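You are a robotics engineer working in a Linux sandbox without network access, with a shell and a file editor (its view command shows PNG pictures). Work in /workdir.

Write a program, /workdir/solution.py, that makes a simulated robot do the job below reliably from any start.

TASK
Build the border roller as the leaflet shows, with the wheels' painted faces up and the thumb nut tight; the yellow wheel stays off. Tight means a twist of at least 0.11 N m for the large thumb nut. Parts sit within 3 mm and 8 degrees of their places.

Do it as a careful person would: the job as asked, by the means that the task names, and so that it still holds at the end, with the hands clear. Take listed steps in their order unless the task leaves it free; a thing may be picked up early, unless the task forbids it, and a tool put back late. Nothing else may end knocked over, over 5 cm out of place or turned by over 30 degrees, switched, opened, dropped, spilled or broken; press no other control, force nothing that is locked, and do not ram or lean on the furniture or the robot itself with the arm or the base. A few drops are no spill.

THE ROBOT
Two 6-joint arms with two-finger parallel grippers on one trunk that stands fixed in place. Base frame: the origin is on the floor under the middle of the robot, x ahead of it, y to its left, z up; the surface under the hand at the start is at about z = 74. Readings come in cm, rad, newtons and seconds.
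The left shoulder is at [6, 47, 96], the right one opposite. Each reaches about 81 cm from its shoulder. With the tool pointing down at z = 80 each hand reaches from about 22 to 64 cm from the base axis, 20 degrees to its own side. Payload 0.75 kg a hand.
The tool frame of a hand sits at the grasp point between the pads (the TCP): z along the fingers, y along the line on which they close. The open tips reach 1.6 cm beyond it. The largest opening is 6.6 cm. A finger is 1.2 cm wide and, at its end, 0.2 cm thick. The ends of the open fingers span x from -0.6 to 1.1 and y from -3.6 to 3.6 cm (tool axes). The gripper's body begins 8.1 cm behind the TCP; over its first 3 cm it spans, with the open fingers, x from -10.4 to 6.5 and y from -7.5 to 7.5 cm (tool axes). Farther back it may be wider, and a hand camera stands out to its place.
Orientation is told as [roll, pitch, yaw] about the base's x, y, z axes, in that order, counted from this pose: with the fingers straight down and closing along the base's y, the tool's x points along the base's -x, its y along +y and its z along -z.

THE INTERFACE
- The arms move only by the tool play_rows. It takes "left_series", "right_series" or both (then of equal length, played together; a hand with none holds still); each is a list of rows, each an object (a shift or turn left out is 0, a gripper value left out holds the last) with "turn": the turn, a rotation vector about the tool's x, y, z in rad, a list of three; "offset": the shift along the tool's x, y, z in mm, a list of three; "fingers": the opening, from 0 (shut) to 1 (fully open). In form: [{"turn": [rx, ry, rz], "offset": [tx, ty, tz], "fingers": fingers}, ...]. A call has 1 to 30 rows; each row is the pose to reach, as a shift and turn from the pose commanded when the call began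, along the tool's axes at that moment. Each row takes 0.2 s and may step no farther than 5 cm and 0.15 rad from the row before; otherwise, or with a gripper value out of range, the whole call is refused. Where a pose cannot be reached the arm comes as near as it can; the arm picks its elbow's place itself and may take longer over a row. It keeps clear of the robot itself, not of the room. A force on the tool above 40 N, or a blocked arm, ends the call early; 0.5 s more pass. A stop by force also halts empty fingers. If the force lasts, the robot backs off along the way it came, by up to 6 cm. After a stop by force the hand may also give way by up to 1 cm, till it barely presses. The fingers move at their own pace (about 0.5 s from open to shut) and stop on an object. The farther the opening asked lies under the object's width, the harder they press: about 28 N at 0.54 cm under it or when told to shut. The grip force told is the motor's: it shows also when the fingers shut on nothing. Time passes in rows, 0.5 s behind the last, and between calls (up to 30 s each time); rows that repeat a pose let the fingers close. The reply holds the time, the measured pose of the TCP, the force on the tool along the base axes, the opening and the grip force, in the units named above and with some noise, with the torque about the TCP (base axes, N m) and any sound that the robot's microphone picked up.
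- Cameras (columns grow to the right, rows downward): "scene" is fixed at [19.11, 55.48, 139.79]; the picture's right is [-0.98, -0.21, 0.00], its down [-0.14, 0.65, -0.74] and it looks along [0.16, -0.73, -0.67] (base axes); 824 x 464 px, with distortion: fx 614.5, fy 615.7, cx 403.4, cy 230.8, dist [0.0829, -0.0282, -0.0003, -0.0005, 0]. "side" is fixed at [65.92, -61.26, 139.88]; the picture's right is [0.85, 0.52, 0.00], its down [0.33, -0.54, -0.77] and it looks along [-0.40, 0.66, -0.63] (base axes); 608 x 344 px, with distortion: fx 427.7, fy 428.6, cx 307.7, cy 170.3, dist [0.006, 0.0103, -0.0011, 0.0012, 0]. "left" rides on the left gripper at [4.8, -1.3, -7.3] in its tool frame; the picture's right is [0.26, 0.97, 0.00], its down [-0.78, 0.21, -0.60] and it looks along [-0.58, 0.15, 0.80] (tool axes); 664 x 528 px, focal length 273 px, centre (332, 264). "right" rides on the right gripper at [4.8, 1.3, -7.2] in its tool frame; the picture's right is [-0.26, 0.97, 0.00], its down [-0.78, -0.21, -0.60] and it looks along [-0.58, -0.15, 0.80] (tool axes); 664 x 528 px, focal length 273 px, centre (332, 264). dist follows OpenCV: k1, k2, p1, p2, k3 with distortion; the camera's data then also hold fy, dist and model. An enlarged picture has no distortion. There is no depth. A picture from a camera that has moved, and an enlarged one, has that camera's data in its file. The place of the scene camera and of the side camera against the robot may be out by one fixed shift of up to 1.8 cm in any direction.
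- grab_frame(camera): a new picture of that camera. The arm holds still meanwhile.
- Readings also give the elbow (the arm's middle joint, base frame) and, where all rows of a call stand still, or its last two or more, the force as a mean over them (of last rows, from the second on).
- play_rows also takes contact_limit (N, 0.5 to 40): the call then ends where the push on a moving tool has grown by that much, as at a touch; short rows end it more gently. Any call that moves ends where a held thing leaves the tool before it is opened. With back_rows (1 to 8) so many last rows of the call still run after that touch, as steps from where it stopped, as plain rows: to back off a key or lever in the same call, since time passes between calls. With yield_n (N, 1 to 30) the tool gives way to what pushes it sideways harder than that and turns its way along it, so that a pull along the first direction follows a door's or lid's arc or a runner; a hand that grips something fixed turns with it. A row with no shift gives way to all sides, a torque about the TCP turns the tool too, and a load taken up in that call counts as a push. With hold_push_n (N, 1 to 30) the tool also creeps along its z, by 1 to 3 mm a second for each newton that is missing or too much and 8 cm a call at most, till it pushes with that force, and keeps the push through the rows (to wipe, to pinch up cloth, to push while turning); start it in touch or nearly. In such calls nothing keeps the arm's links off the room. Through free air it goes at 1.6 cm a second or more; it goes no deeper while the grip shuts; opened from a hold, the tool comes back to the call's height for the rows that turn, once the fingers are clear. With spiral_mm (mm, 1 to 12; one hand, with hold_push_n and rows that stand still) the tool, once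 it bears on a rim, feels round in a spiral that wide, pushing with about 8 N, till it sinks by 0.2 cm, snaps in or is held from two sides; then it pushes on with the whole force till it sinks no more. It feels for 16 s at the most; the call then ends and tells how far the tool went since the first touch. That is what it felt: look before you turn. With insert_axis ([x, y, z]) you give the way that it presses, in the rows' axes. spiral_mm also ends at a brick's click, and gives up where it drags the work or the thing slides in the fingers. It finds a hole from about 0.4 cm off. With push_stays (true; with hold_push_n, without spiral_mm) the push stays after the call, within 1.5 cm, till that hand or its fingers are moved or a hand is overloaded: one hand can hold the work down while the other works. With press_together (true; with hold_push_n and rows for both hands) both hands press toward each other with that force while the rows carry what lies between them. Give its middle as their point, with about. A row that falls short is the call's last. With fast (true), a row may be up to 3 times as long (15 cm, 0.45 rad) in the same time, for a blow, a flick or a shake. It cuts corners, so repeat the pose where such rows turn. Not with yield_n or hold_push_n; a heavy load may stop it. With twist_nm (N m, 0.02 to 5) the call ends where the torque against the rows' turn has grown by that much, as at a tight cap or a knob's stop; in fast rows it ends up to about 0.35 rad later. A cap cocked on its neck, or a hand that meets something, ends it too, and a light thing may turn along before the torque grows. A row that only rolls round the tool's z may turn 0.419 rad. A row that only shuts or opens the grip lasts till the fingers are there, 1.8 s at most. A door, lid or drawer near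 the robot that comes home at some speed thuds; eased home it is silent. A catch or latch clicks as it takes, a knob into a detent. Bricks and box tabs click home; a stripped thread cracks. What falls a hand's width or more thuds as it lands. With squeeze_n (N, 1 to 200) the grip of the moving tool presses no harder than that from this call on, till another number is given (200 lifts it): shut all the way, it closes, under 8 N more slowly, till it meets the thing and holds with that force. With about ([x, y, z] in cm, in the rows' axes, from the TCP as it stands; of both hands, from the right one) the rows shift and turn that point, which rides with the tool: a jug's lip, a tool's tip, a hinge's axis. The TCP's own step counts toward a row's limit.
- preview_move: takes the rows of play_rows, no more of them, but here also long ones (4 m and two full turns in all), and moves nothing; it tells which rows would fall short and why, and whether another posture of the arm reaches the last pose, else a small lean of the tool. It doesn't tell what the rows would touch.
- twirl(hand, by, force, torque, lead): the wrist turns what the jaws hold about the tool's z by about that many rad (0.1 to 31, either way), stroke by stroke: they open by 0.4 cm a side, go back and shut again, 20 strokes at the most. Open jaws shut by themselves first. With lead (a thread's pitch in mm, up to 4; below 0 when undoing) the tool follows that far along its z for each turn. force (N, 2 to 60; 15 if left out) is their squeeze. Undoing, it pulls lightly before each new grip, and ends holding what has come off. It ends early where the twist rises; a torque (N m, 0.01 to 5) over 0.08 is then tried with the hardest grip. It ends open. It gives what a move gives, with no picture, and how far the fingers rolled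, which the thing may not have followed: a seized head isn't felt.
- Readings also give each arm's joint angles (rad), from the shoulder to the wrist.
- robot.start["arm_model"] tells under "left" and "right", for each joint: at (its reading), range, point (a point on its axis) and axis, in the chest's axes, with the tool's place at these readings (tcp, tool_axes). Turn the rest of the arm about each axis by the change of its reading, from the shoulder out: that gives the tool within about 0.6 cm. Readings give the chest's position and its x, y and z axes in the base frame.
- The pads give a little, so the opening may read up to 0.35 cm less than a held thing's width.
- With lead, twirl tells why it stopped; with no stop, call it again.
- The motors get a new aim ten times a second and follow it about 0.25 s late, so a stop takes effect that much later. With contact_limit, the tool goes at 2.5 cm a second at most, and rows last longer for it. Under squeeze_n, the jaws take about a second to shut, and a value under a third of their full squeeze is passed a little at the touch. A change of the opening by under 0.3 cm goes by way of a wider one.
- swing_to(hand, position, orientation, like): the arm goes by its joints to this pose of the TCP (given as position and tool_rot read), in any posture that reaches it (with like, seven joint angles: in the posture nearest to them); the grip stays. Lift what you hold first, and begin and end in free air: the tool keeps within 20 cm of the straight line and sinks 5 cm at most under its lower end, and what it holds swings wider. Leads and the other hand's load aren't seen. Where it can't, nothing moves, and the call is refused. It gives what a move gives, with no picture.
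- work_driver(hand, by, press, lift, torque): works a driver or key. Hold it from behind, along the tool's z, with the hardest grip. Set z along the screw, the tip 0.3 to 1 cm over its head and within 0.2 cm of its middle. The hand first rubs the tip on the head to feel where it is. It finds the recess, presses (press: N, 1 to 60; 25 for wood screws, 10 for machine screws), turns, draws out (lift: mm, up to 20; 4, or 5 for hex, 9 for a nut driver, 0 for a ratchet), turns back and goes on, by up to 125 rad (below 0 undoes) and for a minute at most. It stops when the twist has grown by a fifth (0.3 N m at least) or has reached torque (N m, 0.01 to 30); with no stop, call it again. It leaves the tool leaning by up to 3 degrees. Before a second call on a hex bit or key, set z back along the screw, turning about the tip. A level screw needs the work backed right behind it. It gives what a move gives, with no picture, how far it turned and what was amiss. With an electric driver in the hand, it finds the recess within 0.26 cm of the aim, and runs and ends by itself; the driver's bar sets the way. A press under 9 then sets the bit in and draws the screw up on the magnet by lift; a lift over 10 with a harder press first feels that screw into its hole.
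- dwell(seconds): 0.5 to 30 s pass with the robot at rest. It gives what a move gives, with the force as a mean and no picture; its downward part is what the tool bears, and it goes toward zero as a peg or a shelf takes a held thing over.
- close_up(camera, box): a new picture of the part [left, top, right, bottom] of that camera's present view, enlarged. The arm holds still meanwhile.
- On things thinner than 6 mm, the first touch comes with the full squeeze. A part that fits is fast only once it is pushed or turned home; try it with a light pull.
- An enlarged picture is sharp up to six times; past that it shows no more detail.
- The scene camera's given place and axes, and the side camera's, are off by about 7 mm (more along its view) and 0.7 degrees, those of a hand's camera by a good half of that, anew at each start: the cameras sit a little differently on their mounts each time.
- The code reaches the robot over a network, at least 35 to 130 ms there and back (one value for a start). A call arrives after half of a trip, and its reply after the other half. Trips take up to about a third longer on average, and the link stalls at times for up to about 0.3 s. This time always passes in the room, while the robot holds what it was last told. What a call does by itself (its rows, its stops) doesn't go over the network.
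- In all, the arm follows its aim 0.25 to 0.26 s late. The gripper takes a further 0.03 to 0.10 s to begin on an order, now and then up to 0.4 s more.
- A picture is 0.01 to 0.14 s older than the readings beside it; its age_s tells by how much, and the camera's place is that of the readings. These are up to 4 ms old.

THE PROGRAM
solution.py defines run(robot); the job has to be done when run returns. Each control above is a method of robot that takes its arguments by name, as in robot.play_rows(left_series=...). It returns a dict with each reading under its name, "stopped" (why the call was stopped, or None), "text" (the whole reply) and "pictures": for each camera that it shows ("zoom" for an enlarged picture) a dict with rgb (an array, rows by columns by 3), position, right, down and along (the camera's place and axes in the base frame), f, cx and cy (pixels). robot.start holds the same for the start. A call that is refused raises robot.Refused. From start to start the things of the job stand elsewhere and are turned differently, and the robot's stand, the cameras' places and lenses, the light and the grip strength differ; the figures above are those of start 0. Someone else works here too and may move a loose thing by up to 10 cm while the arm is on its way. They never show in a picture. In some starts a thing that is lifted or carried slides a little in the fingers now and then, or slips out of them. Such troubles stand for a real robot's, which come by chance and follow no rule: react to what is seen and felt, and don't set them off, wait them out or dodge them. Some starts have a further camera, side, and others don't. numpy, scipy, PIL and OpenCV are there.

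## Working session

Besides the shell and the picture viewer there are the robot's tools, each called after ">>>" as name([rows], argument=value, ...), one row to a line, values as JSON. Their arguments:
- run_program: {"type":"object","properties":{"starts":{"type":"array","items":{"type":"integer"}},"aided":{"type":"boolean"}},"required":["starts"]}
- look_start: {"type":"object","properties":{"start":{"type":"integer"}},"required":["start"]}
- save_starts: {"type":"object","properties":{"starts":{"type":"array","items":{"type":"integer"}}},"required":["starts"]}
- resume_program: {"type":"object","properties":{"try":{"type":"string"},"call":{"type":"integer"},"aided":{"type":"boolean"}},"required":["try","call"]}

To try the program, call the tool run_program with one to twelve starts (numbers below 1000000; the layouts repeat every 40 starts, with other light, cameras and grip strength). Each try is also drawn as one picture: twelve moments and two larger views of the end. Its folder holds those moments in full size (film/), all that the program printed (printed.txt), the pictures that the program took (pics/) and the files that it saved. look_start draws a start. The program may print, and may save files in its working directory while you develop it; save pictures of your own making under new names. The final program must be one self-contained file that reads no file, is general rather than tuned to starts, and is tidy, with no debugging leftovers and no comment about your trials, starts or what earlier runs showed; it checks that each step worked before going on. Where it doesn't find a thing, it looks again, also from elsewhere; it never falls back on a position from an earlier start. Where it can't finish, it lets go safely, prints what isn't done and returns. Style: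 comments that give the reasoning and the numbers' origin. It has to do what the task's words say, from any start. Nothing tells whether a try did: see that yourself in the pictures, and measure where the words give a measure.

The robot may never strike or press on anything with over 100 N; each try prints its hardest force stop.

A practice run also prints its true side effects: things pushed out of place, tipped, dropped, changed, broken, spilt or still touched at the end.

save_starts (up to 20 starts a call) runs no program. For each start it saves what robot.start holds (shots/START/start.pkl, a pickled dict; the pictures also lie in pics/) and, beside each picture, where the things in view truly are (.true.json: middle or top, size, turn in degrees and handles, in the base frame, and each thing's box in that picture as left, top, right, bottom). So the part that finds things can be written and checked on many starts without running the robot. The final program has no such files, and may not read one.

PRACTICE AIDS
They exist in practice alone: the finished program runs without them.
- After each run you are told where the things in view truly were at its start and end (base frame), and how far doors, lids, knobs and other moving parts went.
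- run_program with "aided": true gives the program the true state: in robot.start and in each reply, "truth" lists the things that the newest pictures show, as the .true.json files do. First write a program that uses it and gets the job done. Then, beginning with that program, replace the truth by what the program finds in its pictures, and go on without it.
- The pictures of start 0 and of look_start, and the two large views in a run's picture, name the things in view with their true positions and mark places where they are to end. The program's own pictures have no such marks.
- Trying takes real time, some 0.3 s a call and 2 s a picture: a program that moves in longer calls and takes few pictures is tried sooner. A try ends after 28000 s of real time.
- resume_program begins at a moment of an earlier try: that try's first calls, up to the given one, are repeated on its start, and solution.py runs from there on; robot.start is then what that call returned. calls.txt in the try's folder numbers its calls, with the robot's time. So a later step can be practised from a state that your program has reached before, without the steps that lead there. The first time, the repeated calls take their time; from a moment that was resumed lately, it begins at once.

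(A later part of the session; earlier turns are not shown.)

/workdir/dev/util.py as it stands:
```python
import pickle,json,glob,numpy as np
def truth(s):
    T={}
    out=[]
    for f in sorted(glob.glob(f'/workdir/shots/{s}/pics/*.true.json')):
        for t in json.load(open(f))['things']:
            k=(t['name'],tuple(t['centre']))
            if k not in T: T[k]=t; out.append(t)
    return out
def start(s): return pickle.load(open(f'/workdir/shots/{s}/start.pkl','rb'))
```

>>> run_program(starts=[6,9,3], aided=true)

```text
start 6: the program ran to its end; ended at 0 s after 4 calls; force stops 0; side effects: none; picture: runs/003_start6/film.png
truly, at the start (base frame, cm): roller handle middle [31.2, 10.0, 79.1], turned 79.0 degrees; black spacer middle [30.3, -3.7, 74.4], turned -138.0 degrees; blue wave wheel middle [48.1, -2.6, 74.8], turned 62.0 degrees; black spacer middle [35.0, -8.7, 74.4], turned 63.0 degrees; green tree wheel middle [45.0, -18.3, 74.8], turned -161.0 degrees; black spacer middle [37.8, -13.4, 74.4], turned 154.0 degrees; red hill wheel middle [42.5, 9.5, 74.8], turned 72.0 degrees; large thumb nut middle [32.8, -19.7, 74.7], turned -86.0 degrees; red globe segment middle [40.6, -35.3, 79.9], turned -90.0 degrees; blue globe segment middle [32.4, -35.3, 79.9], turned -90.0 degrees; green globe segment middle [48.8, -35.3, 79.9], turned -90.0 degrees; yellow road wheel middle [55.7, -12.0, 74.8], turned -129.0 degrees; drying board middle [44.7, -35.0, 74.9], turned -90.0 degrees; purple globe segment middle [57.0, -35.3, 79.9], turned -90.0 degrees; globe pillar middle [48.2, -45.5, 84.0], turned 180.0 degrees; south cap middle [34.7, -48.0, 79.3], turned -90.0 degrees
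truly, at the end (base frame, cm): roller handle middle [31.2, 10.0, 79.1], turned 79.0 degrees; black spacer middle [30.3, -3.7, 74.4], turned -138.0 degrees; blue wave wheel middle [48.1, -2.6, 74.8], turned 62.0 degrees; black spacer middle [35.0, -8.7, 74.4], turned 63.0 degrees; green tree wheel middle [45.0, -18.3, 74.8], turned -161.0 degrees; black spacer middle [37.8, -13.4, 74.4], turned 154.0 degrees; red hill wheel middle [42.5, 9.5, 74.8], turned 72.0 degrees; large thumb nut middle [32.8, -19.7, 74.7], turned -86.0 degrees; red globe segment middle [40.6, -35.3, 79.9], turned -90.0 degrees; blue globe segment middle [32.4, -35.3, 79.9], turned -90.0 degrees; green globe segment middle [48.8, -35.3, 79.9], turned -90.0 degrees; yellow road wheel middle [55.7, -12.0, 74.8], turned -129.0 degrees; drying board middle [44.7, -35.0, 74.9], turned -90.0 degrees; purple globe segment middle [57.0, -35.3, 79.9], turned -90.0 degrees; globe pillar middle [48.2, -45.5, 84.0], turned 180.0 degrees; south cap middle [34.7, -48.0, 79.3], turned -90.0 degrees
<class 'list'> [{'name': 'roller handle', 'centre': [31.2, 10.0, 79.1], 'size': [19.7, 3.8, 10.3], 'yaw': 79.0, 'tilt': 0, 'foot_top_z': [74.0, 84.3]}, {'name': 'black spacer', 'centre': [30.3, -3.7, 74.4], 'size': [2.0, 2.0, 0.8], 'yaw': -138.0, 'tilt': 0, 'foot_top_z': [74.0, 74.8]}, {'name': 'blue wave wheel', 'centre': [48.1, -2.6, 74.8], 'size': [5.2, 5.2, 1.6], 'yaw': 62.0, 'tilt': 0, 'foot_top_z': [74.0, 75.6]}]
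scene [np.float64(103.54545430609795), np.float64(54.81870162158435), np.float64(389.18376331283883), np.float64(335.4234711428809)] {'position': array([ 13.47,  65.47, 134.48]), 'right': array([-0.8791, -0.4767,  0.    ]), 'down': array([-0.2593,  0.4781, -0.8392]), 'along': array([ 0.4   , -0.7377, -0.5439]), 'f': 1012.8, 'cx': 666.7, 'cy': 288.8, 'age_s': 0.05, 'rgb': (460, 824, 3)}
scene {'position': array([ 13.47,  65.47, 134.48]), 'right': array([-0.8791, -0.4767,  0.    ]), 'down': array([-0.2593,  0.4781, -0.8392]), 'along': array([ 0.4   , -0.7377, -0.5439]), 'f': 2842.6, 'cx': -124.0, 'cy': -175.4, 'age_s': 0.037, 'rgb': (460, 824, 3)}
side [np.float64(351.26902677446435), np.float64(39.72078408793698), np.float64(588.1483503601753), np.float64(231.51281008803)] {'position': array([-14.96, -47.95, 134.51]), 'right': array([ 0.7183, -0.6957,  0.    ]), 'down': array([-0.3713, -0.3834, -0.8456]), 'along': array([ 0.5883,  0.6074, -0.5338]), 'f': 833.8, 'cx': 52.6, 'cy': 236.1, 'age_s': 0.04, 'rgb': (346, 608, 3)}
side {'position': array([-14.96, -47.95, 134.51]), 'right': array([ 0.7183, -0.6957,  0.    ]), 'down': array([-0.3713, -0.3834, -0.8456]), 'along': array([ 0.5883,  0.6074, -0.5338]), 'f': 1598.2, 'cx': 358.4, 'cy': -30.1, 'age_s': 0.05, 'rgb': (346, 608, 3)}
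3.46 times; it has an f, cx and cy of its own

start 9: the program ran to its end; ended at 1 s after 4 calls; force stops 0; side effects: none; picture: runs/003_start9/film.png
truly, at the start (base frame, cm): roller handle middle [49.2, 12.1, 79.1], turned 178.0 degrees; black spacer middle [35.4, 14.7, 74.4], turned 26.0 degrees; blue wave wheel middle [45.5, 20.2, 74.8], turned 68.0 degrees; black spacer middle [36.2, 35.5, 74.4], turned 174.0 degrees; green tree wheel middle [53.6, -11.2, 74.8], turned 166.0 degrees; black spacer middle [61.8, 19.6, 74.4], turned 36.0 degrees; red hill wheel middle [59.6, 27.5, 74.8], turned -44.0 degrees; large thumb nut middle [34.9, 21.9, 74.7], turned -29.0 degrees; blue globe segment middle [37.4, -20.3, 79.9], turned -90.0 degrees; red globe segment middle [45.6, -20.3, 79.9], turned -90.0 degrees; green globe segment middle [53.8, -20.3, 79.9], turned -90.0 degrees; drying board middle [49.7, -20.0, 74.9], turned -90.0 degrees; south cap middle [39.7, -33.0, 79.3], turned -90.0 degrees; purple globe segment middle [62.0, -20.3, 79.9], turned -90.0 degrees; globe pillar middle [53.2, -30.5, 84.0], turned -180.0 degrees; yellow road wheel middle [60.7, 3.0, 74.8], turned -129.0 degrees
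truly, at the end (base frame, cm): roller handle middle [49.2, 12.1, 79.1], turned 178.0 degrees; black spacer middle [35.4, 14.7, 74.4], turned 26.0 degrees; blue wave wheel middle [45.5, 20.2, 74.8], turned 68.0 degrees; black spacer middle [36.2, 35.5, 74.4], turned 174.0 degrees; green tree wheel middle [53.6, -11.2, 74.8], turned 166.0 degrees; black spacer middle [61.8, 19.6, 74.4], turned 36.0 degrees; red hill wheel middle [59.6, 27.5, 74.8], turned -44.0 degrees; large thumb nut middle [34.9, 21.9, 74.7], turned -29.0 degrees; blue globe segment middle [37.4, -20.3, 79.9], turned -90.0 degrees; red globe segment middle [45.6, -20.3, 79.9], turned -90.0 degrees; green globe segment middle [53.8, -20.3, 79.9], turned -90.0 degrees; drying board middle [49.7, -20.0, 74.9], turned -90.0 degrees; south cap middle [39.7, -33.0, 79.3], turned -90.0 degrees; purple globe segment middle [62.0, -20.3, 79.9], turned -90.0 degrees; globe pillar middle [53.2, -30.5, 84.0], turned -180.0 degrees; yellow road wheel middle [60.7, 3.0, 74.8], turned -129.0 degrees
<class 'list'> [{'name': 'roller handle', 'centre': [49.2, 12.1, 79.1], 'size': [19.7, 3.8, 10.3], 'yaw': 178.0, 'tilt': 0, 'foot_top_z': [74.0, 84.3]}, {'name': 'black spacer', 'centre': [35.4, 14.7, 74.4], 'size': [2.0, 2.0, 0.8], 'yaw': 26.0, 'tilt': 0, 'foot_top_z': [74.0, 74.8]}, {'name': 'blue wave wheel', 'centre': [45.5, 20.2, 74.8], 'size': [5.2, 5.2, 1.6], 'yaw': 68.0, 'tilt': 0, 'foot_top_z': [74.0, 75.6]}]
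scene [np.float64(148.66183632234225), 0, np.float64(449.40974006667767), np.float64(257.40388854098535)] {'position': array([  6.75,  62.23, 136.54]), 'right': array([-0.6856, -0.728 ,  0.    ]), 'down': array([-0.4771,  0.4494, -0.7553]), 'along': array([ 0.5498, -0.5178, -0.6554]), 'f': 1083.3, 'cx': 598.7, 'cy': 412.4, 'age_s': 0.092, 'rgb': (460, 824, 3)}
scene {'position': array([  6.75,  62.23, 136.54]), 'right': array([-0.6856, -0.728 ,  0.    ]), 'down': array([-0.4771,  0.4494, -0.7553]), 'along': array([ 0.5498, -0.5178, -0.6554]), 'f': 2758.4, 'cx': 349.3, 'cy': 334.6, 'age_s': 0.099, 'rgb': (460, 824, 3)}
side [np.float64(34.7945997802139), np.float64(119.05154522368659), np.float64(252.18643944791853), 344] {'position': array([ 72.24,  57.04, 150.5 ]), 'right': array([-0.8737,  0.4864,  0.    ]), 'down': array([ 0.3836,  0.689 , -0.6149]), 'along': array([-0.2991, -0.5373, -0.7886]), 'f': 633.8, 'cx': 473.2, 'cy': 78.6, 'age_s': 0.079, 'rgb': (346, 608, 3)}
side {'position': array([ 72.24,  57.04, 150.5 ]), 'right': array([-0.8737,  0.4864,  0.    ]), 'down': array([ 0.3836,  0.689 , -0.6149]), 'along': array([-0.2991, -0.5373, -0.7886]), 'f': 1425.4, 'cx': 455.3, 'cy': 56.2, 'age_s': 0.075, 'rgb': (346, 608, 3)}
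3.46 times; it has an f, cx and cy of its own

start 3: the program ran to its end; ended at 0 s after 4 calls; force stops 0; side effects: none; picture: runs/003_start3/film.png
truly, at the start (base frame, cm): roller handle middle [43.5, 19.3, 79.1], turned -175.0 degrees; black spacer middle [27.2, -18.1, 74.4], turned 67.0 degrees; blue wave wheel middle [47.7, 31.4, 74.8], turned 147.0 degrees; black spacer middle [49.4, 12.4, 74.4], turned 4.0 degrees; green tree wheel middle [26.3, -3.1, 74.8], turned -132.0 degrees; black spacer middle [24.3, -13.9, 74.4], turned -179.0 degrees; red hill wheel middle [27.0, 16.9, 74.8], turned 138.0 degrees; large thumb nut middle [48.4, 5.2, 74.7], turned -89.0 degrees; yellow road wheel middle [45.7, -2.0, 74.8], turned -129.0 degrees; red globe segment middle [30.6, -25.3, 79.9], turned -90.0 degrees; blue globe segment middle [22.4, -25.3, 79.9], turned -90.0 degrees; green globe segment middle [38.8, -25.3, 79.9], turned -90.0 degrees; drying board middle [34.7, -25.0, 74.9], turned -90.0 degrees; purple globe segment middle [47.0, -25.3, 79.9], turned -90.0 degrees; model hut middle [38.8, 52.8, 75.3], turned 180.0 degrees; leaflet middle [68.7, 5.7, 87.3], turned -85.0 degrees
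truly, at the end (base frame, cm): roller handle middle [43.5, 19.3, 79.1], turned -175.0 degrees; black spacer middle [27.2, -18.1, 74.4], turned 67.0 degrees; blue wave wheel middle [47.7, 31.4, 74.8], turned 147.0 degrees; black spacer middle [49.4, 12.4, 74.4], turned 4.0 degrees; green tree wheel middle [26.3, -3.1, 74.8], turned -132.0 degrees; black spacer middle [24.3, -13.9, 74.4], turned -179.0 degrees; red hill wheel middle [27.0, 16.9, 74.8], turned 138.0 degrees; large thumb nut middle [48.4, 5.2, 74.7], turned -89.0 degrees; yellow road wheel middle [45.7, -2.0, 74.8], turned -129.0 degrees; red globe segment middle [30.6, -25.3, 79.9], turned -90.0 degrees; blue globe segment middle [22.4, -25.3, 79.9], turned -90.0 degrees; green globe segment middle [38.8, -25.3, 79.9], turned -90.0 degrees; drying board middle [34.7, -25.0, 74.9], turned -90.0 degrees; purple globe segment middle [47.0, -25.3, 79.9], turned -90.0 degrees; model hut middle [38.8, 52.8, 75.3], turned 180.0 degrees; leaflet middle [68.7, 5.7, 87.3], turned -85.0 degrees
<class 'list'> [{'name': 'roller handle', 'centre': [43.5, 19.3, 79.1], 'size': [19.7, 3.8, 10.3], 'yaw': -175.0, 'tilt': 0, 'foot_top_z': [74.0, 84.3]}, {'name': 'black spacer', 'centre': [27.2, -18.1, 74.4], 'size': [2.0, 2.0, 0.8], 'yaw': 67.0, 'tilt': 0, 'foot_top_z': [74.0, 74.8]}, {'name': 'blue wave wheel', 'centre': [47.7, 31.4, 74.8], 'size': [5.2, 5.2, 1.6], 'yaw': 147.0, 'tilt': 0, 'foot_top_z': [74.0, 75.6]}]
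scene [np.float64(482.15413588068327), np.float64(100.9462878795068), np.float64(748.8714593449743), np.float64(365.55538233961465)] {'position': array([ 14.57, -62.16, 132.19]), 'right': array([ 0.9694, -0.2455,  0.    ]), 'down': array([-0.1284, -0.5069, -0.8524]), 'along': array([ 0.2093,  0.8263, -0.5229]), 'f': 901.5, 'cx': 101.5, 'cy': 226.8, 'age_s': 0.045, 'rgb': (460, 824, 3)}
scene {'position': array([ 14.57, -62.16, 132.19]), 'right': array([ 0.9694, -0.2455,  0.    ]), 'down': array([-0.1284, -0.5069, -0.8524]), 'along': array([ 0.2093,  0.8263, -0.5229]), 'f': 2375.0, 'cx': 56.0, 'cy': 256.6, 'age_s': 0.056, 'rgb': (460, 824, 3)}
side [0, np.float64(43.82458482228073), np.float64(220.65730682048246), np.float64(282.99219798292285)] {'position': array([ 18.81,  78.64, 132.13]), 'right': array([-0.9872, -0.1592,  0.    ]), 'down': array([-0.0866,  0.5367, -0.8393]), 'along': array([ 0.1337, -0.8286, -0.5436]), 'f': 669.2, 'cx': 445.5, 'cy': 183.8, 'age_s': 0.033, 'rgb': (346, 608, 3)}
side {'position': array([ 18.81,  78.64, 132.13]), 'right': array([-0.9872, -0.1592,  0.    ]), 'down': array([-0.0866,  0.5367, -0.8393]), 'along': array([ 0.1337, -0.8286, -0.5436]), 'f': 1598.2, 'cx': 752.9, 'cy': -23.4, 'age_s': 0.044, 'rgb': (346, 608, 3)}
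3.46 times; it has an f, cx and cy of its own
```

```bash
cd /workdir; ls runs/003_start6 runs/003_start6/*; cat runs/003_start6/calls.txt
```

```text
runs/003_start6/calls.txt
runs/003_start6/film.png
runs/003_start6/printed.txt
runs/003_start6/solution.py

runs/003_start6:
calls.txt
film
film.png
pics
printed.txt
solution.py

runs/003_start6/film:
00_0s.png
01_0s.png
02_0s.png
03_0s.png
04_0s.png
05_0s.png
06_0s.png
07_0s.png
08_0s.png
09_0s.png
10_0s.png
11_0s.png

runs/003_start6/pics:
000_left.json
000_left.png
000_right.json
000_right.png
000_scene.json
000_scene.png
000_side.json
000_side.png
001_zoom.json
001_zoom.png
002_zoom.json
002_zoom.png
003_zoom.json
003_zoom.png
004_zoom.json
004_zoom.png
1 0.1 s close_up
2 0.2 s close_up
3 0.3 s close_up
4 0.5 s close_up
```

```bash
cd /workdir; cat > dev/mont.py <<'E'
import sys
from PIL import Image, ImageDraw
def mont(out,files,cols=2,w=None,label=True):
    ims=[Image.open(f).convert('RGB') for f in files]
    if w: ims=[i.resize((w,int(i.height*w/i.width)),Image.LANCZOS) for i in ims]
    W=max(i.width for i in ims);H=max(i.height for i in ims)
    rows=(len(ims)+cols-1)//cols
    M=Image.new('RGB',(W*cols,H*rows))
    D=ImageDraw.Draw(M)
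    for k,i in enumerate(ims):
        M.paste(i,((k%cols)*W,(k//cols)*H))
        if label: D.text(((k%cols)*W+2,(k//cols)*H+2),'/'.join(files[k].split('/')[-3:]).replace('pics/',''),fill=(255,0,255))
    M.save(out)
if __name__=='__main__':
    mont(sys.argv[1],sys.argv[4:],int(sys.argv[2]),int(sys.argv[3]) or None)
E
python3 dev/mont.py dev/m.png 2 0 runs/003_start{6,9,3}/pics/00{1,2}_zoom.png
```

```text
(no output)
```

View /workdir/dev/m.png

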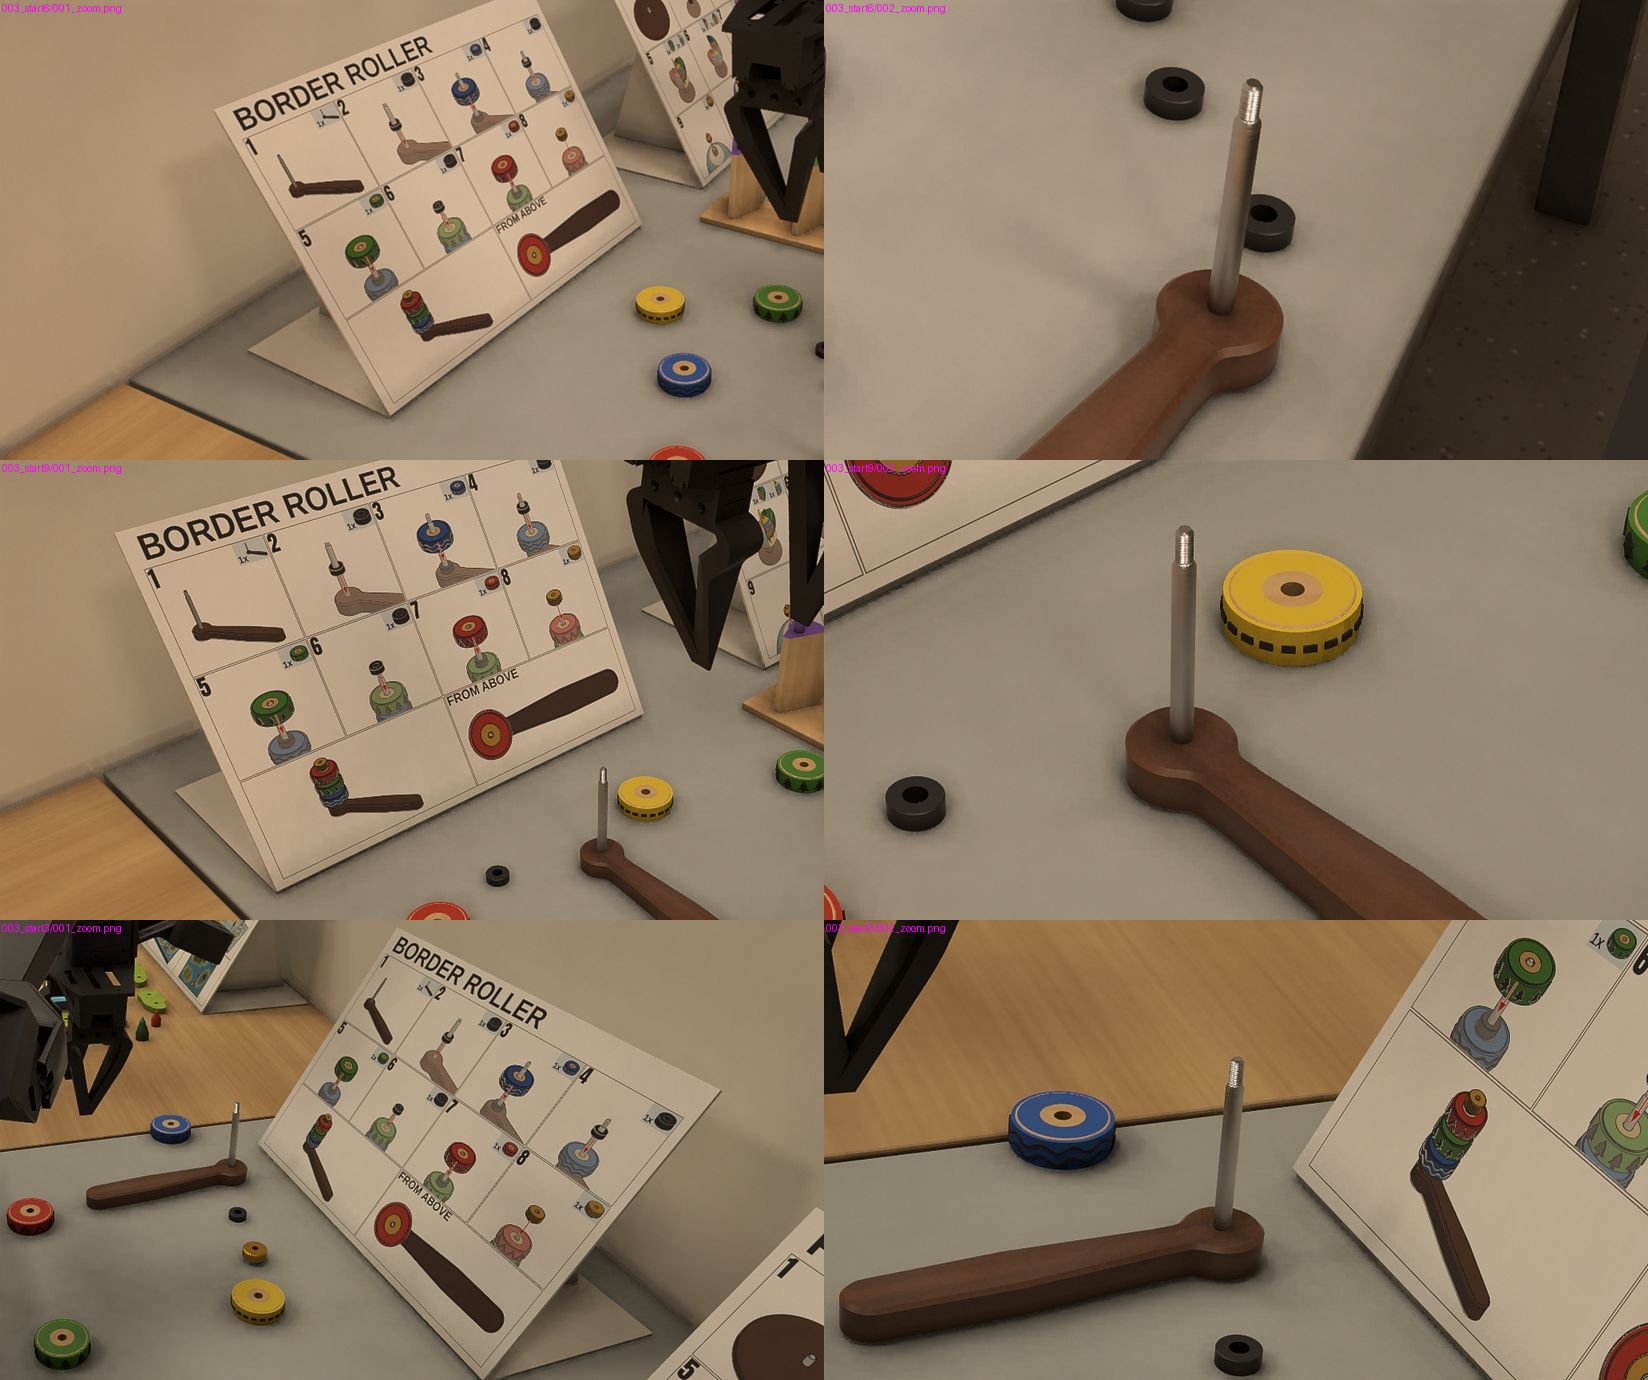

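```bash
cd /workdir; python3 -c "
import sys;sys.path.insert(0,'dev')
from util import *
for s in range(40):
    T=truth(s);d=start(s)
    h=[t for t in T if 'handle' in t['name']][0]
    a=np.radians(h['yaw']); u=np.array([np.cos(a),np.sin(a)])
    ax=np.array(h['centre'][:2])-7.95*u
    g=ax+11*u
    f=lambda p:'%2.0f/%2.0f'%(np.hypot(p[0]-6,p[1]-47),np.hypot(p[0]-6,p[1]+47))
    P=[t for t in T if any(k in t['name'] for k in ['spacer','nut','wave','tree','hill'])]
    y=[t for t in T if 'yellow' in t['name']][0]['centre']
    al=P+[t for t in T if 'yellow' in t['name']]
    gap=min(np.hypot(*(np.array(a['centre'][:2])-b['centre'][:2]))-a['size'][0]/2-b['size'][0]/2 for a in al for b in al if a is not b)
    def dseg(p):
        t=np.clip((p-ax)@u,0,16.5);return np.linalg.norm(p-ax-t*u)
    gh=min(dseg(np.array(a['centre'][:2]))-a['size'][0]/2-1.5 for a in al)
    print('%2d'%s,'ax %5.1f %5.1f'%tuple(ax),f(ax),'yaw%5d'%h['yaw'],'grip',f(g),'|',' '.join(t['name'].split()[-2][0]+t['name'].split()[-1][0]+':'+f(t['centre']) for t in sorted(P,key=lambda t:t['name'])),'gap %.1f %.1f'%(gap,gh),'Y',y[:2])
"
python3 -c "
import sys;sys.path.insert(0,'dev')
from util import *
for s in range(0,40,3):
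    d=start(s);print(s,d['left_position'],d['right_position'],d['left_tool_rot'],d['chest position'],d['arm_model']['left']['point'][1],d['pictures']['left']['f'],d['pictures']['right']['f'],d['left_grip_width'])
"
```

```text
 0 ax  37.3  -2.6 59/54 yaw -156 grip 58/45 | bs:65/58 bs:82/39 bs:76/30 ww:57/67 tw:71/37 tn:43/56 hw:47/65 gap 3.1 5.8 Y [45.7, -12.0]
 1 ax  36.9  -0.8 57/56 yaw -168 grip 54/48 | bs:39/76 bs:43/78 bs:60/62 ww:41/62 tw:76/46 tn:59/39 hw:51/70 gap 3.2 3.6 Y [45.7, -7.0]
 2 ax  33.9  -5.3 59/50 yaw  133 grip 49/54 | bs:42/67 bs:32/72 bs:68/54 ww:55/68 tw:71/46 tn:35/75 hw:48/74 gap 3.4 7.7 Y [45.7, -2.0]
 3 ax  51.4  20.0 53/81 yaw -175 grip 44/74 | bs:68/36 bs:56/74 bs:64/38 ww:45/89 tw:54/48 tn:60/67 hw:37/67 gap 3.1 4.1 Y [45.7, -2.0]
 4 ax  48.2  -9.9 71/56 yaw -167 grip 67/47 | bs:42/68 bs:52/60 bs:81/50 ww:54/71 tw:80/36 tn:72/40 hw:58/57 gap 2.9 3.2 Y [55.7, -17.0]
 5 ax  43.7  20.3 46/77 yaw   78 grip 43/88 | bs:57/52 bs:51/72 bs:53/45 ww:38/77 tw:68/42 tn:49/55 hw:42/64 gap 4.9 3.6 Y [45.7, -2.0]
 6 ax  29.7   2.2 51/55 yaw   79 grip 43/65 | bs:56/50 bs:63/48 bs:68/46 ww:65/61 tw:76/48 tn:72/38 hw:52/67 gap 3.5 3.4 Y [55.7, -12.0]
 7 ax  44.8 -17.0 75/49 yaw  151 grip 65/46 | bs:67/64 bs:49/71 bs:81/30 ww:56/54 tw:86/49 tn:81/37 hw:60/74 gap 4.9 5.0 Y [55.7, -17.0]
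 8 ax  25.6  -5.3 56/46 yaw  -97 grip 66/36 | bs:51/69 bs:56/53 bs:80/52 ww:57/76 tw:67/48 tn:56/59 hw:44/64 gap 4.4 6.0 Y [50.7, -7.0]
 9 ax  57.1  11.8 62/78 yaw  178 grip 53/72 | bs:44/68 bs:32/88 bs:62/87 ww:48/78 tw:75/60 tn:38/75 hw:57/92 gap 4.6 3.2 Y [60.7, 3.0]
10 ax  47.4 -10.0 70/56 yaw -160 grip 68/45 | bs:47/58 bs:78/47 bs:73/62 ww:61/67 tw:86/48 tn:82/38 hw:50/65 gap 4.4 4.9 Y [55.7, -17.0]
11 ax  53.3   8.0 61/73 yaw -179 grip 53/66 | bs:49/76 bs:44/68 bs:55/74 ww:51/87 tw:68/64 tn:64/78 hw:36/84 gap 3.6 3.0 Y [60.7, 3.0]
12 ax  40.2   6.6 53/64 yaw -143 grip 53/53 | bs:34/78 bs:39/67 bs:66/37 ww:58/75 tw:68/46 tn:41/80 hw:51/81 gap 4.5 9.4 Y [50.7, -2.0]
13 ax  26.2   4.2 47/55 yaw  -10 grip 54/58 | bs:52/72 bs:42/68 bs:74/39 ww:56/83 tw:61/44 tn:35/72 hw:62/65 gap 4.5 2.4 Y [50.7, -7.0]
14 ax  54.2  -1.8 69/66 yaw -168 grip 63/57 | bs:48/64 bs:60/68 bs:76/48 ww:63/80 tw:69/42 tn:55/66 hw:40/69 gap 2.9 5.7 Y [55.7, -12.0]
15 ax  35.9   6.7 50/61 yaw  -75 grip 61/54 | bs:59/67 bs:54/70 bs:55/79 ww:61/86 tw:68/60 tn:70/42 hw:64/75 gap 3.9 5.5 Y [60.7, -7.0]
16 ax  48.7  -2.1 65/62 yaw -152 grip 63/52 | bs:73/35 bs:48/60 bs:70/41 ww:63/77 tw:77/48 tn:79/34 hw:52/65 gap 3.5 4.9 Y [55.7, -12.0]
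17 ax  38.8   7.8 51/64 yaw -159 grip 49/56 | bs:46/68 bs:33/68 bs:36/70 ww:38/78 tw:70/56 tn:62/44 hw:47/89 gap 3.3 3.5 Y [45.7, 3.0]
18 ax  35.8  -3.1 58/53 yaw -165 grip 56/45 | bs:67/31 bs:72/35 bs:77/31 ww:64/60 tw:49/61 tn:45/67 hw:53/73 gap 2.8 6.0 Y [45.7, -12.0]
19 ax  39.9  -0.5 58/58 yaw -160 grip 56/49 | bs:65/43 bs:45/61 bs:58/65 ww:63/73 tw:71/47 tn:47/65 hw:34/69 gap 3.4 5.5 Y [50.7, -7.0]
20 ax  39.3   0.0 58/58 yaw  151 grip 48/57 | bs:48/71 bs:51/79 bs:63/53 ww:60/79 tw:63/45 tn:45/87 hw:29/80 gap 4.7 3.4 Y [50.7, 3.0]
21 ax  45.8   3.7 59/64 yaw -170 grip 54/57 | bs:78/54 bs:63/55 bs:66/51 ww:53/86 tw:65/75 tn:44/74 hw:43/66 gap 2.2 5.5 Y [55.7, -2.0]
22 ax  38.7  -1.1 58/56 yaw -155 grip 57/47 | bs:37/62 bs:48/76 bs:51/63 ww:64/62 tw:67/38 tn:39/70 hw:44/60 gap 4.6 4.9 Y [45.7, -12.0]
23 ax  37.3   2.5 54/59 yaw -107 grip 62/48 | bs:37/76 bs:53/77 bs:51/52 ww:46/69 tw:59/67 tn:66/36 hw:36/67 gap 6.5 6.2 Y [45.7, -7.0]
24 ax  36.6   5.7 51/61 yaw -161 grip 49/53 | bs:60/74 bs:40/66 bs:35/71 ww:44/71 tw:69/49 tn:61/51 hw:42/82 gap 3.8 7.1 Y [45.7, -2.0]
25 ax  48.9   0.7 63/64 yaw -165 grip 59/55 | bs:50/64 bs:55/78 bs:75/42 ww:68/72 tw:63/79 tn:58/70 hw:43/71 gap 3.2 4.4 Y [55.7, -7.0]
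26 ax  45.1   5.2 57/65 yaw -162 grip 54/57 | bs:73/61 bs:50/79 bs:41/82 ww:61/78 tw:68/52 tn:64/46 hw:52/73 gap 2.8 4.3 Y [55.7, -2.0]
27 ax  34.3   4.1 51/58 yaw   89 grip 43/68 | bs:61/65 bs:55/62 bs:61/42 ww:64/48 tw:68/37 tn:58/39 hw:38/63 gap 3.4 4.0 Y [45.7, -12.0]
28 ax  35.6   6.4 50/61 yaw -148 grip 51/52 | bs:55/74 bs:39/69 bs:43/65 ww:45/87 tw:64/38 tn:45/71 hw:33/75 gap 2.7 5.2 Y [45.7, -2.0]
29 ax  43.2   4.2 57/63 yaw -141 grip 57/53 | bs:61/40 bs:38/78 bs:67/71 ww:40/70 tw:50/70 tn:62/67 hw:72/41 gap 3.8 4.0 Y [50.7, -7.0]
30 ax  48.6   4.0 61/66 yaw  167 grip 52/62 | bs:61/58 bs:56/54 bs:72/30 ww:51/76 tw:68/43 tn:48/55 hw:39/63 gap 5.8 4.3 Y [50.7, -7.0]
31 ax  34.8  -2.3 57/53 yaw -101 grip 66/43 | bs:45/57 bs:51/48 bs:77/51 ww:36/67 tw:53/73 tn:61/67 hw:38/78 gap 6.0 7.5 Y [45.7, -7.0]
32 ax  38.5  12.4 47/68 yaw -119 grip 52/57 | bs:51/71 bs:68/36 bs:59/71 ww:35/65 tw:61/44 tn:42/58 hw:42/77 gap 3.3 3.1 Y [45.7, -2.0]
33 ax  42.8   8.6 53/67 yaw  -91 grip 61/58 | bs:78/54 bs:79/69 bs:64/49 ww:57/84 tw:77/46 tn:57/53 hw:50/77 gap 3.4 2.7 Y [55.7, -7.0]
34 ax  43.9   0.1 60/60 yaw -172 grip 55/53 | bs:45/62 bs:56/65 bs:76/48 ww:58/78 tw:66/49 tn:46/77 hw:40/72 gap 4.5 3.3 Y [50.7, -7.0]
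35 ax  57.4  -4.0 72/67 yaw   80 grip 67/76 | bs:77/39 bs:68/45 bs:82/42 ww:51/57 tw:88/50 tn:84/36 hw:63/65 gap 4.0 4.1 Y [55.7, -17.0]
36 ax  35.8   5.3 51/60 yaw -126 grip 56/49 | bs:59/40 bs:34/63 bs:72/42 ww:60/64 tw:74/48 tn:70/29 hw:53/76 gap 3.6 4.1 Y [45.7, -7.0]
37 ax  52.8  14.6 57/77 yaw -145 grip 54/67 | bs:62/83 bs:40/82 bs:52/90 ww:50/83 tw:62/54 tn:43/76 hw:58/96 gap 3.8 4.7 Y [60.7, 3.0]
38 ax  41.2  17.9 46/74 yaw  -90 grip 53/64 | bs:66/44 bs:69/37 bs:57/68 ww:61/52 tw:76/44 tn:49/56 hw:41/68 gap 4.9 3.3 Y [50.7, -7.0]
39 ax  41.8   3.8 56/62 yaw -167 grip 52/54 | bs:45/80 bs:44/72 bs:65/65 ww:35/71 tw:71/45 tn:45/64 hw:61/73 gap 3.1 6.2 Y [50.7, -7.0]
0 [28.1, 7.33, 104.59] [26.4, -12.05, 107.26] [0.014, 0.005, -0.002] [-0.01, -0.0, 96.0] [6.0, 47.0, 0.0] 272.7 272.7 6.62
3 [32.09, 31.68, 108.64] [28.9, 1.73, 99.08] [0.003, 0.005, -0.001] [0.01, -0.01, 96.0] [6.0, 47.0, 0.0] 272.7 272.7 6.59
6 [31.12, 16.96, 108.96] [37.81, -17.79, 99.41] [0.009, 0.007, -0.002] [-0.0, 0.0, 96.0] [6.0, 47.0, 0.0] 272.7 272.7 6.58
9 [32.14, 26.83, 112.48] [34.74, -6.54, 99.18] [0.006, 0.007, -0.002] [-0.01, -0.0, 96.0] [6.0, 47.0, 0.0] 272.7 272.7 6.58
12 [30.73, 17.72, 106.62] [33.3, -11.98, 99.23] [0.007, 0.005, -0.002] [-0.01, -0.0, 95.98] [6.0, 47.0, 0.0] 272.7 272.7 6.62
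15 [35.66, 21.95, 104.24] [33.09, -12.48, 99.36] [0.007, 0.007, -0.002] [-0.0, -0.02, 95.99] [6.0, 47.0, 0.0] 272.7 272.7 6.59
18 [33.03, 12.86, 102.4] [32.77, -13.39, 105.29] [0.01, 0.009, 0.0] [0.01, 0.01, 96.0] [6.0, 47.0, 0.0] 272.7 272.7 6.59
21 [29.9, 19.07, 112.28] [35.23, -3.2, 99.18] [0.009, 0.005, 0.0] [0.01, 0.0, 96.01] [6.0, 47.0, 0.0] 272.7 272.7 6.61
24 [30.03, 18.86, 110.41] [34.59, -7.44, 99.15] [0.007, 0.005, 0.0] [-0.01, 0.01, 96.0] [6.0, 47.0, 0.0] 272.7 272.7 6.6
27 [30.62, 17.84, 110.94] [33.73, -10.68, 99.37] [0.01, 0.007, -0.002] [-0.0, 0.01, 96.01] [6.0, 47.0, 0.0] 272.7 272.7 6.59
30 [30.74, 17.63, 106.83] [34.18, -9.08, 99.27] [0.007, 0.007, 0.0] [-0.0, -0.01, 96.01] [6.0, 47.0, 0.0] 272.7 272.7 6.59
33 [35.13, 22.82, 108.64] [34.18, -9.2, 99.32] [0.007, 0.009, 0.0] [0.02, -0.0, 96.0] [6.0, 47.0, 0.0] 272.7 272.7 6.58
36 [33.7, 10.77, 99.28] [31.98, -15.23, 104.99] [0.009, 0.009, 0.0] [0.0, -0.0, 95.99] [6.0, 47.0, 0.0] 272.7 272.7 6.6
39 [32.57, 13.94, 102.76] [34.03, -9.68, 99.25] [0.009, 0.006, -0.002] [-0.0, -0.02, 96.0] [6.0, 47.0, 0.0] 272.7 272.7 6.58
```

```bash
cd /workdir; python3 dev/mont.py dev/m.png 4 480 shots/{12,13,14,15,16,17,18,19,20,21,22,23,24,25,26,27,28,29,30,31,32,33,34,35,36,37,38,39}/pics/000_scene.png
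```

```text
(no output)
```

View /workdir/dev/m.png

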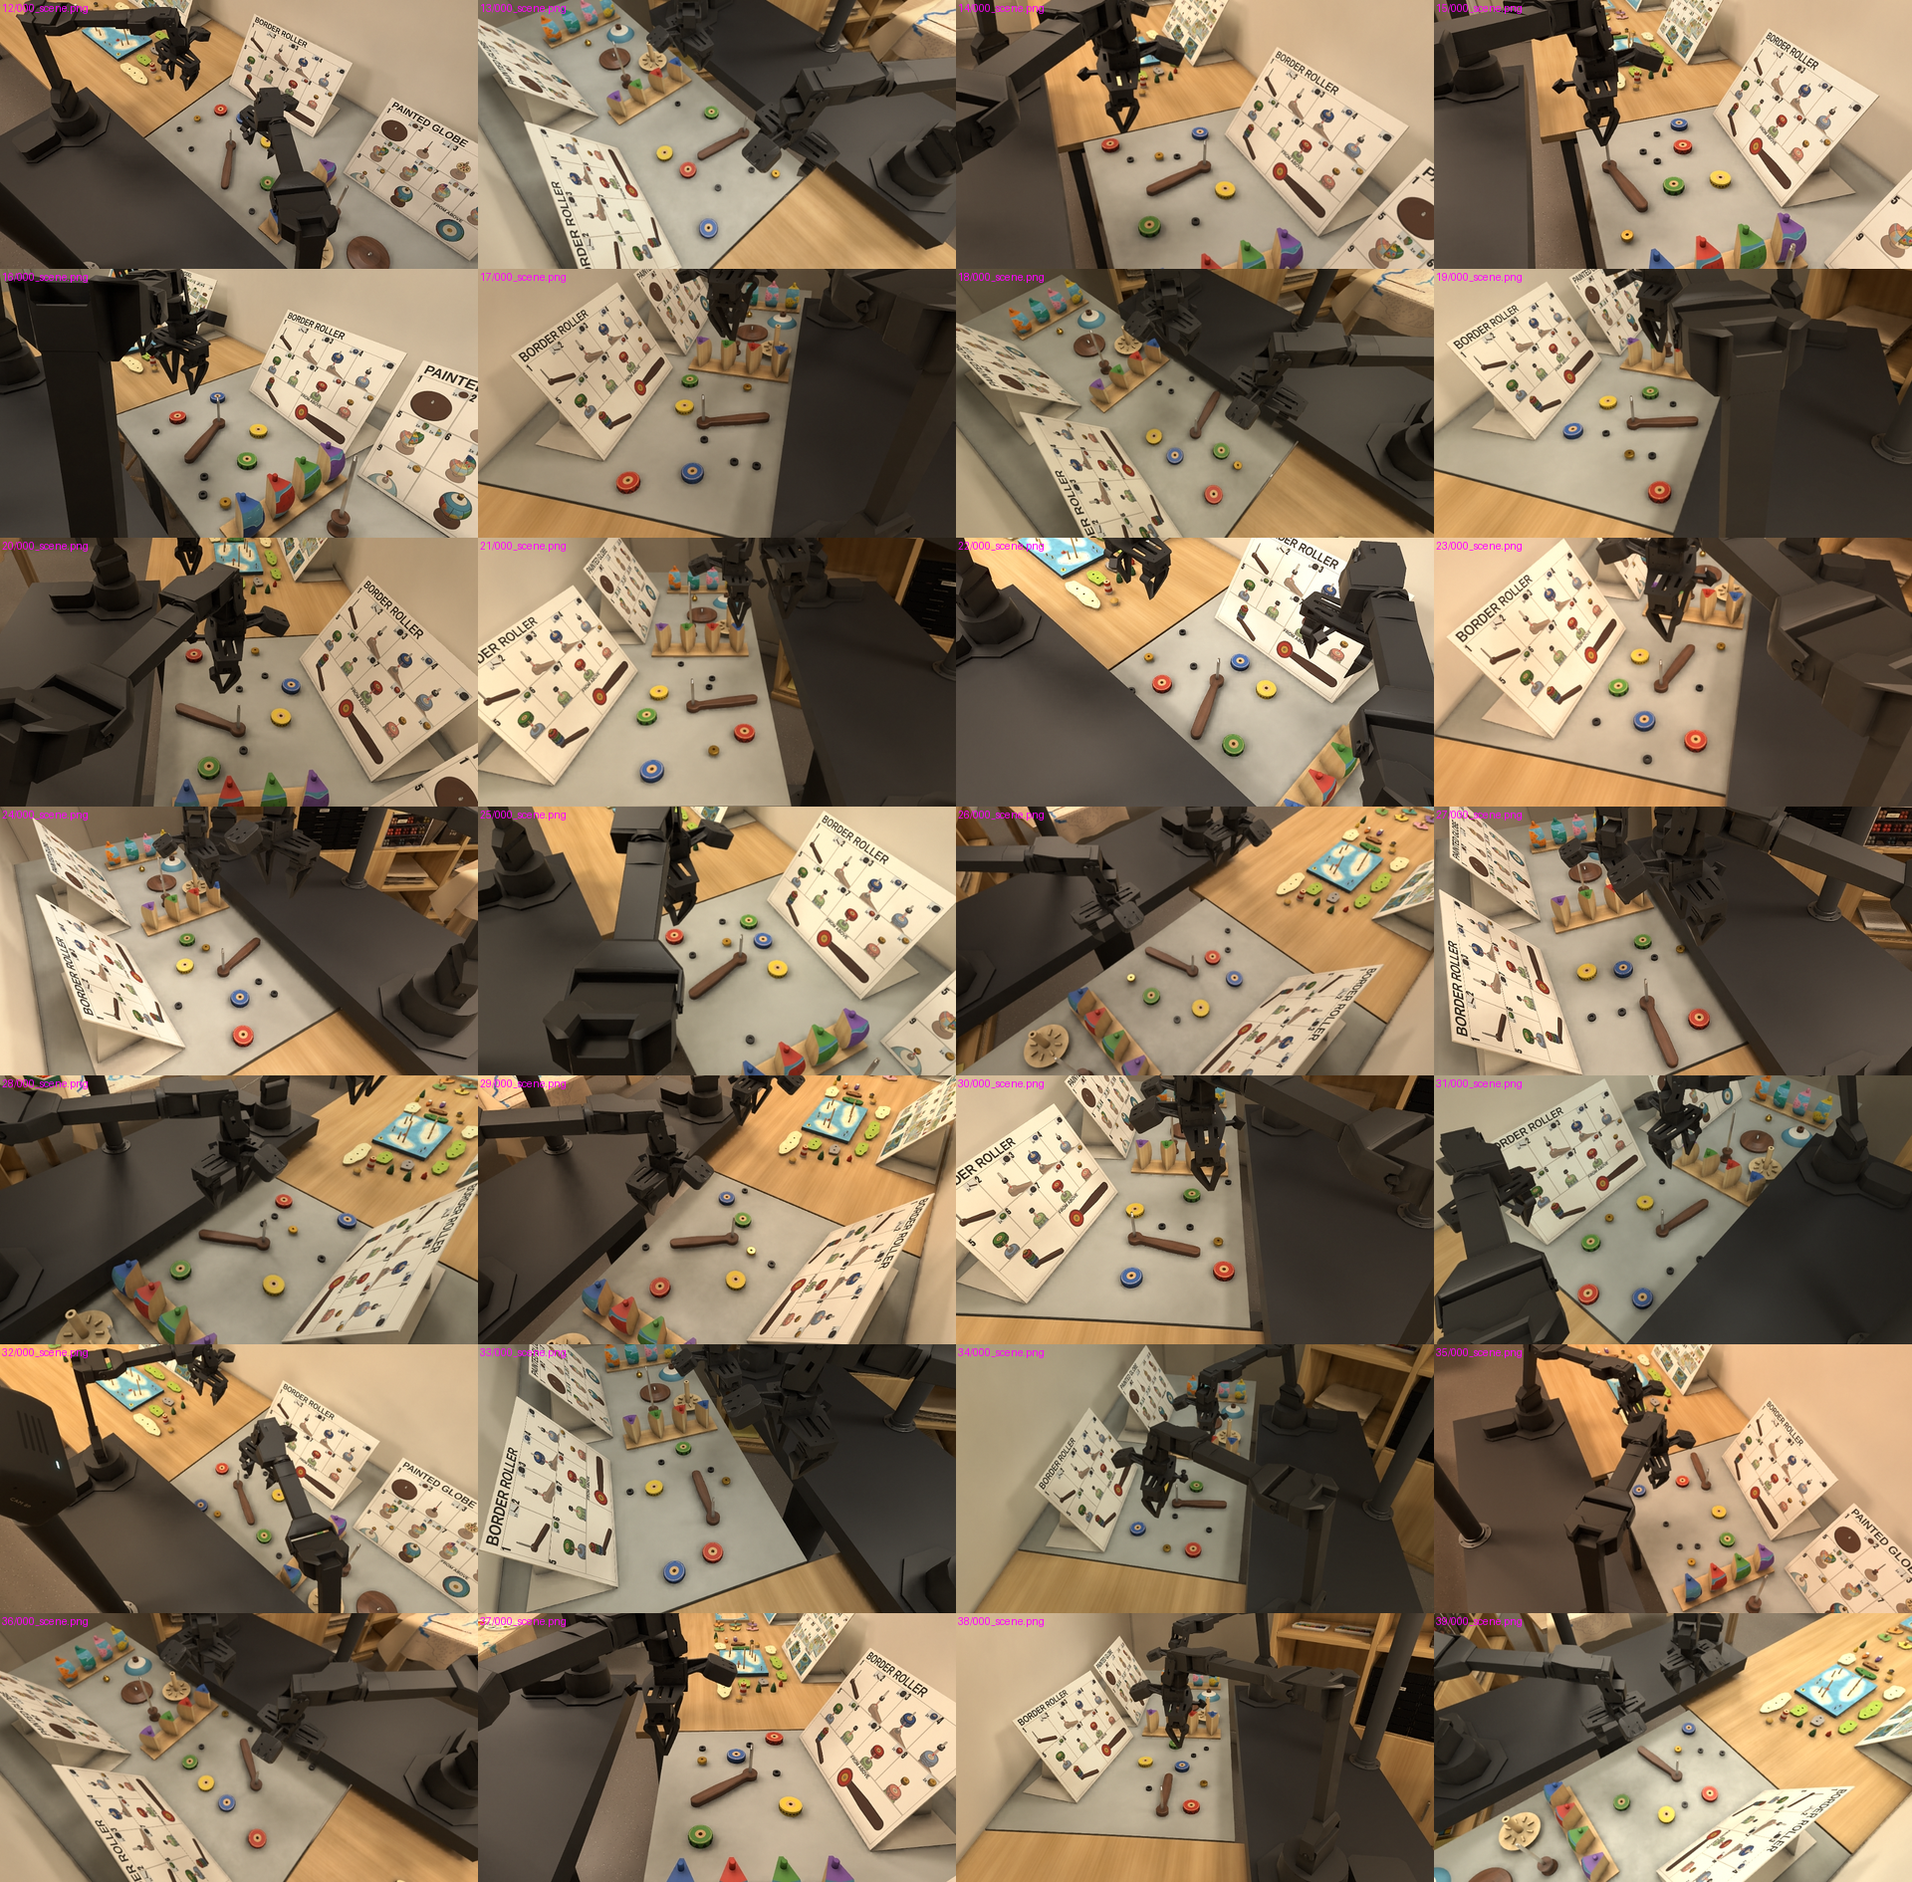

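```bash
cd /workdir; cat > solution.py <<'E'
import numpy as np, pickle, time
from scipy.spatial.transform import Rotation as Rot
R0=np.diag([-1.,1,-1])
def pose(r,h): return np.array(r[h+'_position']), Rot.from_euler('xyz',r[h+'_tool_rot']).as_matrix()@R0
def run(robot):
    print([m for m in dir(robot) if not m.startswith('__')])
    log=[]
    def keep(tag,r):
        log.append((tag,{k:v for k,v in r.items() if k!='pictures'},{c:{k:v for k,v in p.items() if k!='rgb'} for c,p in r.get('pictures',{}).items()}))
    r=robot.start
    t=time.time()
    r=robot.play_rows(left_series=[{'offset':[0,0,10*i]} for i in range(1,6)])
    print(r['text'],list(r),list(r['pictures']),time.time()-t);t=time.time()
    r=robot.preview_move(left_series=[{'offset':[-400,-100,100]}])
    print({k:v for k,v in r.items() if k not in('pictures','truth')},time.time()-t);t=time.time()
    r=robot.grab_frame(camera='left')
    print(r['text'],list(r),list(r['pictures']),time.time()-t);t=time.time()
    r=robot.dwell(seconds=1)
    print(r['text'],list(r),list(r['pictures']),time.time()-t);t=time.time()
    r=robot.swing_to(hand='left',position=[35,10,92],orientation=[0,0,-0.8])
    print(r['text'],list(r),list(r['pictures']),time.time()-t);t=time.time()
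    keep('sw',r)
    for ax in range(3):
        for sg in (1,-1):
            for k in range(10):
                o=[0,0,0];o[ax]=sg*1.5
                p0=np.array(r['left_position']);q0=np.array(r['left_joint angles'])
                r=robot.play_rows(left_series=[{'offset':o}])
                keep(o,r)
                print(o,np.round((np.array(r['left_position'])-p0)@pose(r,'left')[1]*10,1),np.round((np.array(r['left_joint angles'])-q0)*1000),r['left_ft_force'],r['clock'])
    p0=np.array(r['left_position'])
    for k in range(4):
        r=robot.dwell(seconds=2);print(r['left_position'],r['left_tool_rot'])
    print(time.time()-t)
    pickle.dump(log,open('log.pkl','wb'))
E
```

```text
(no output)
```

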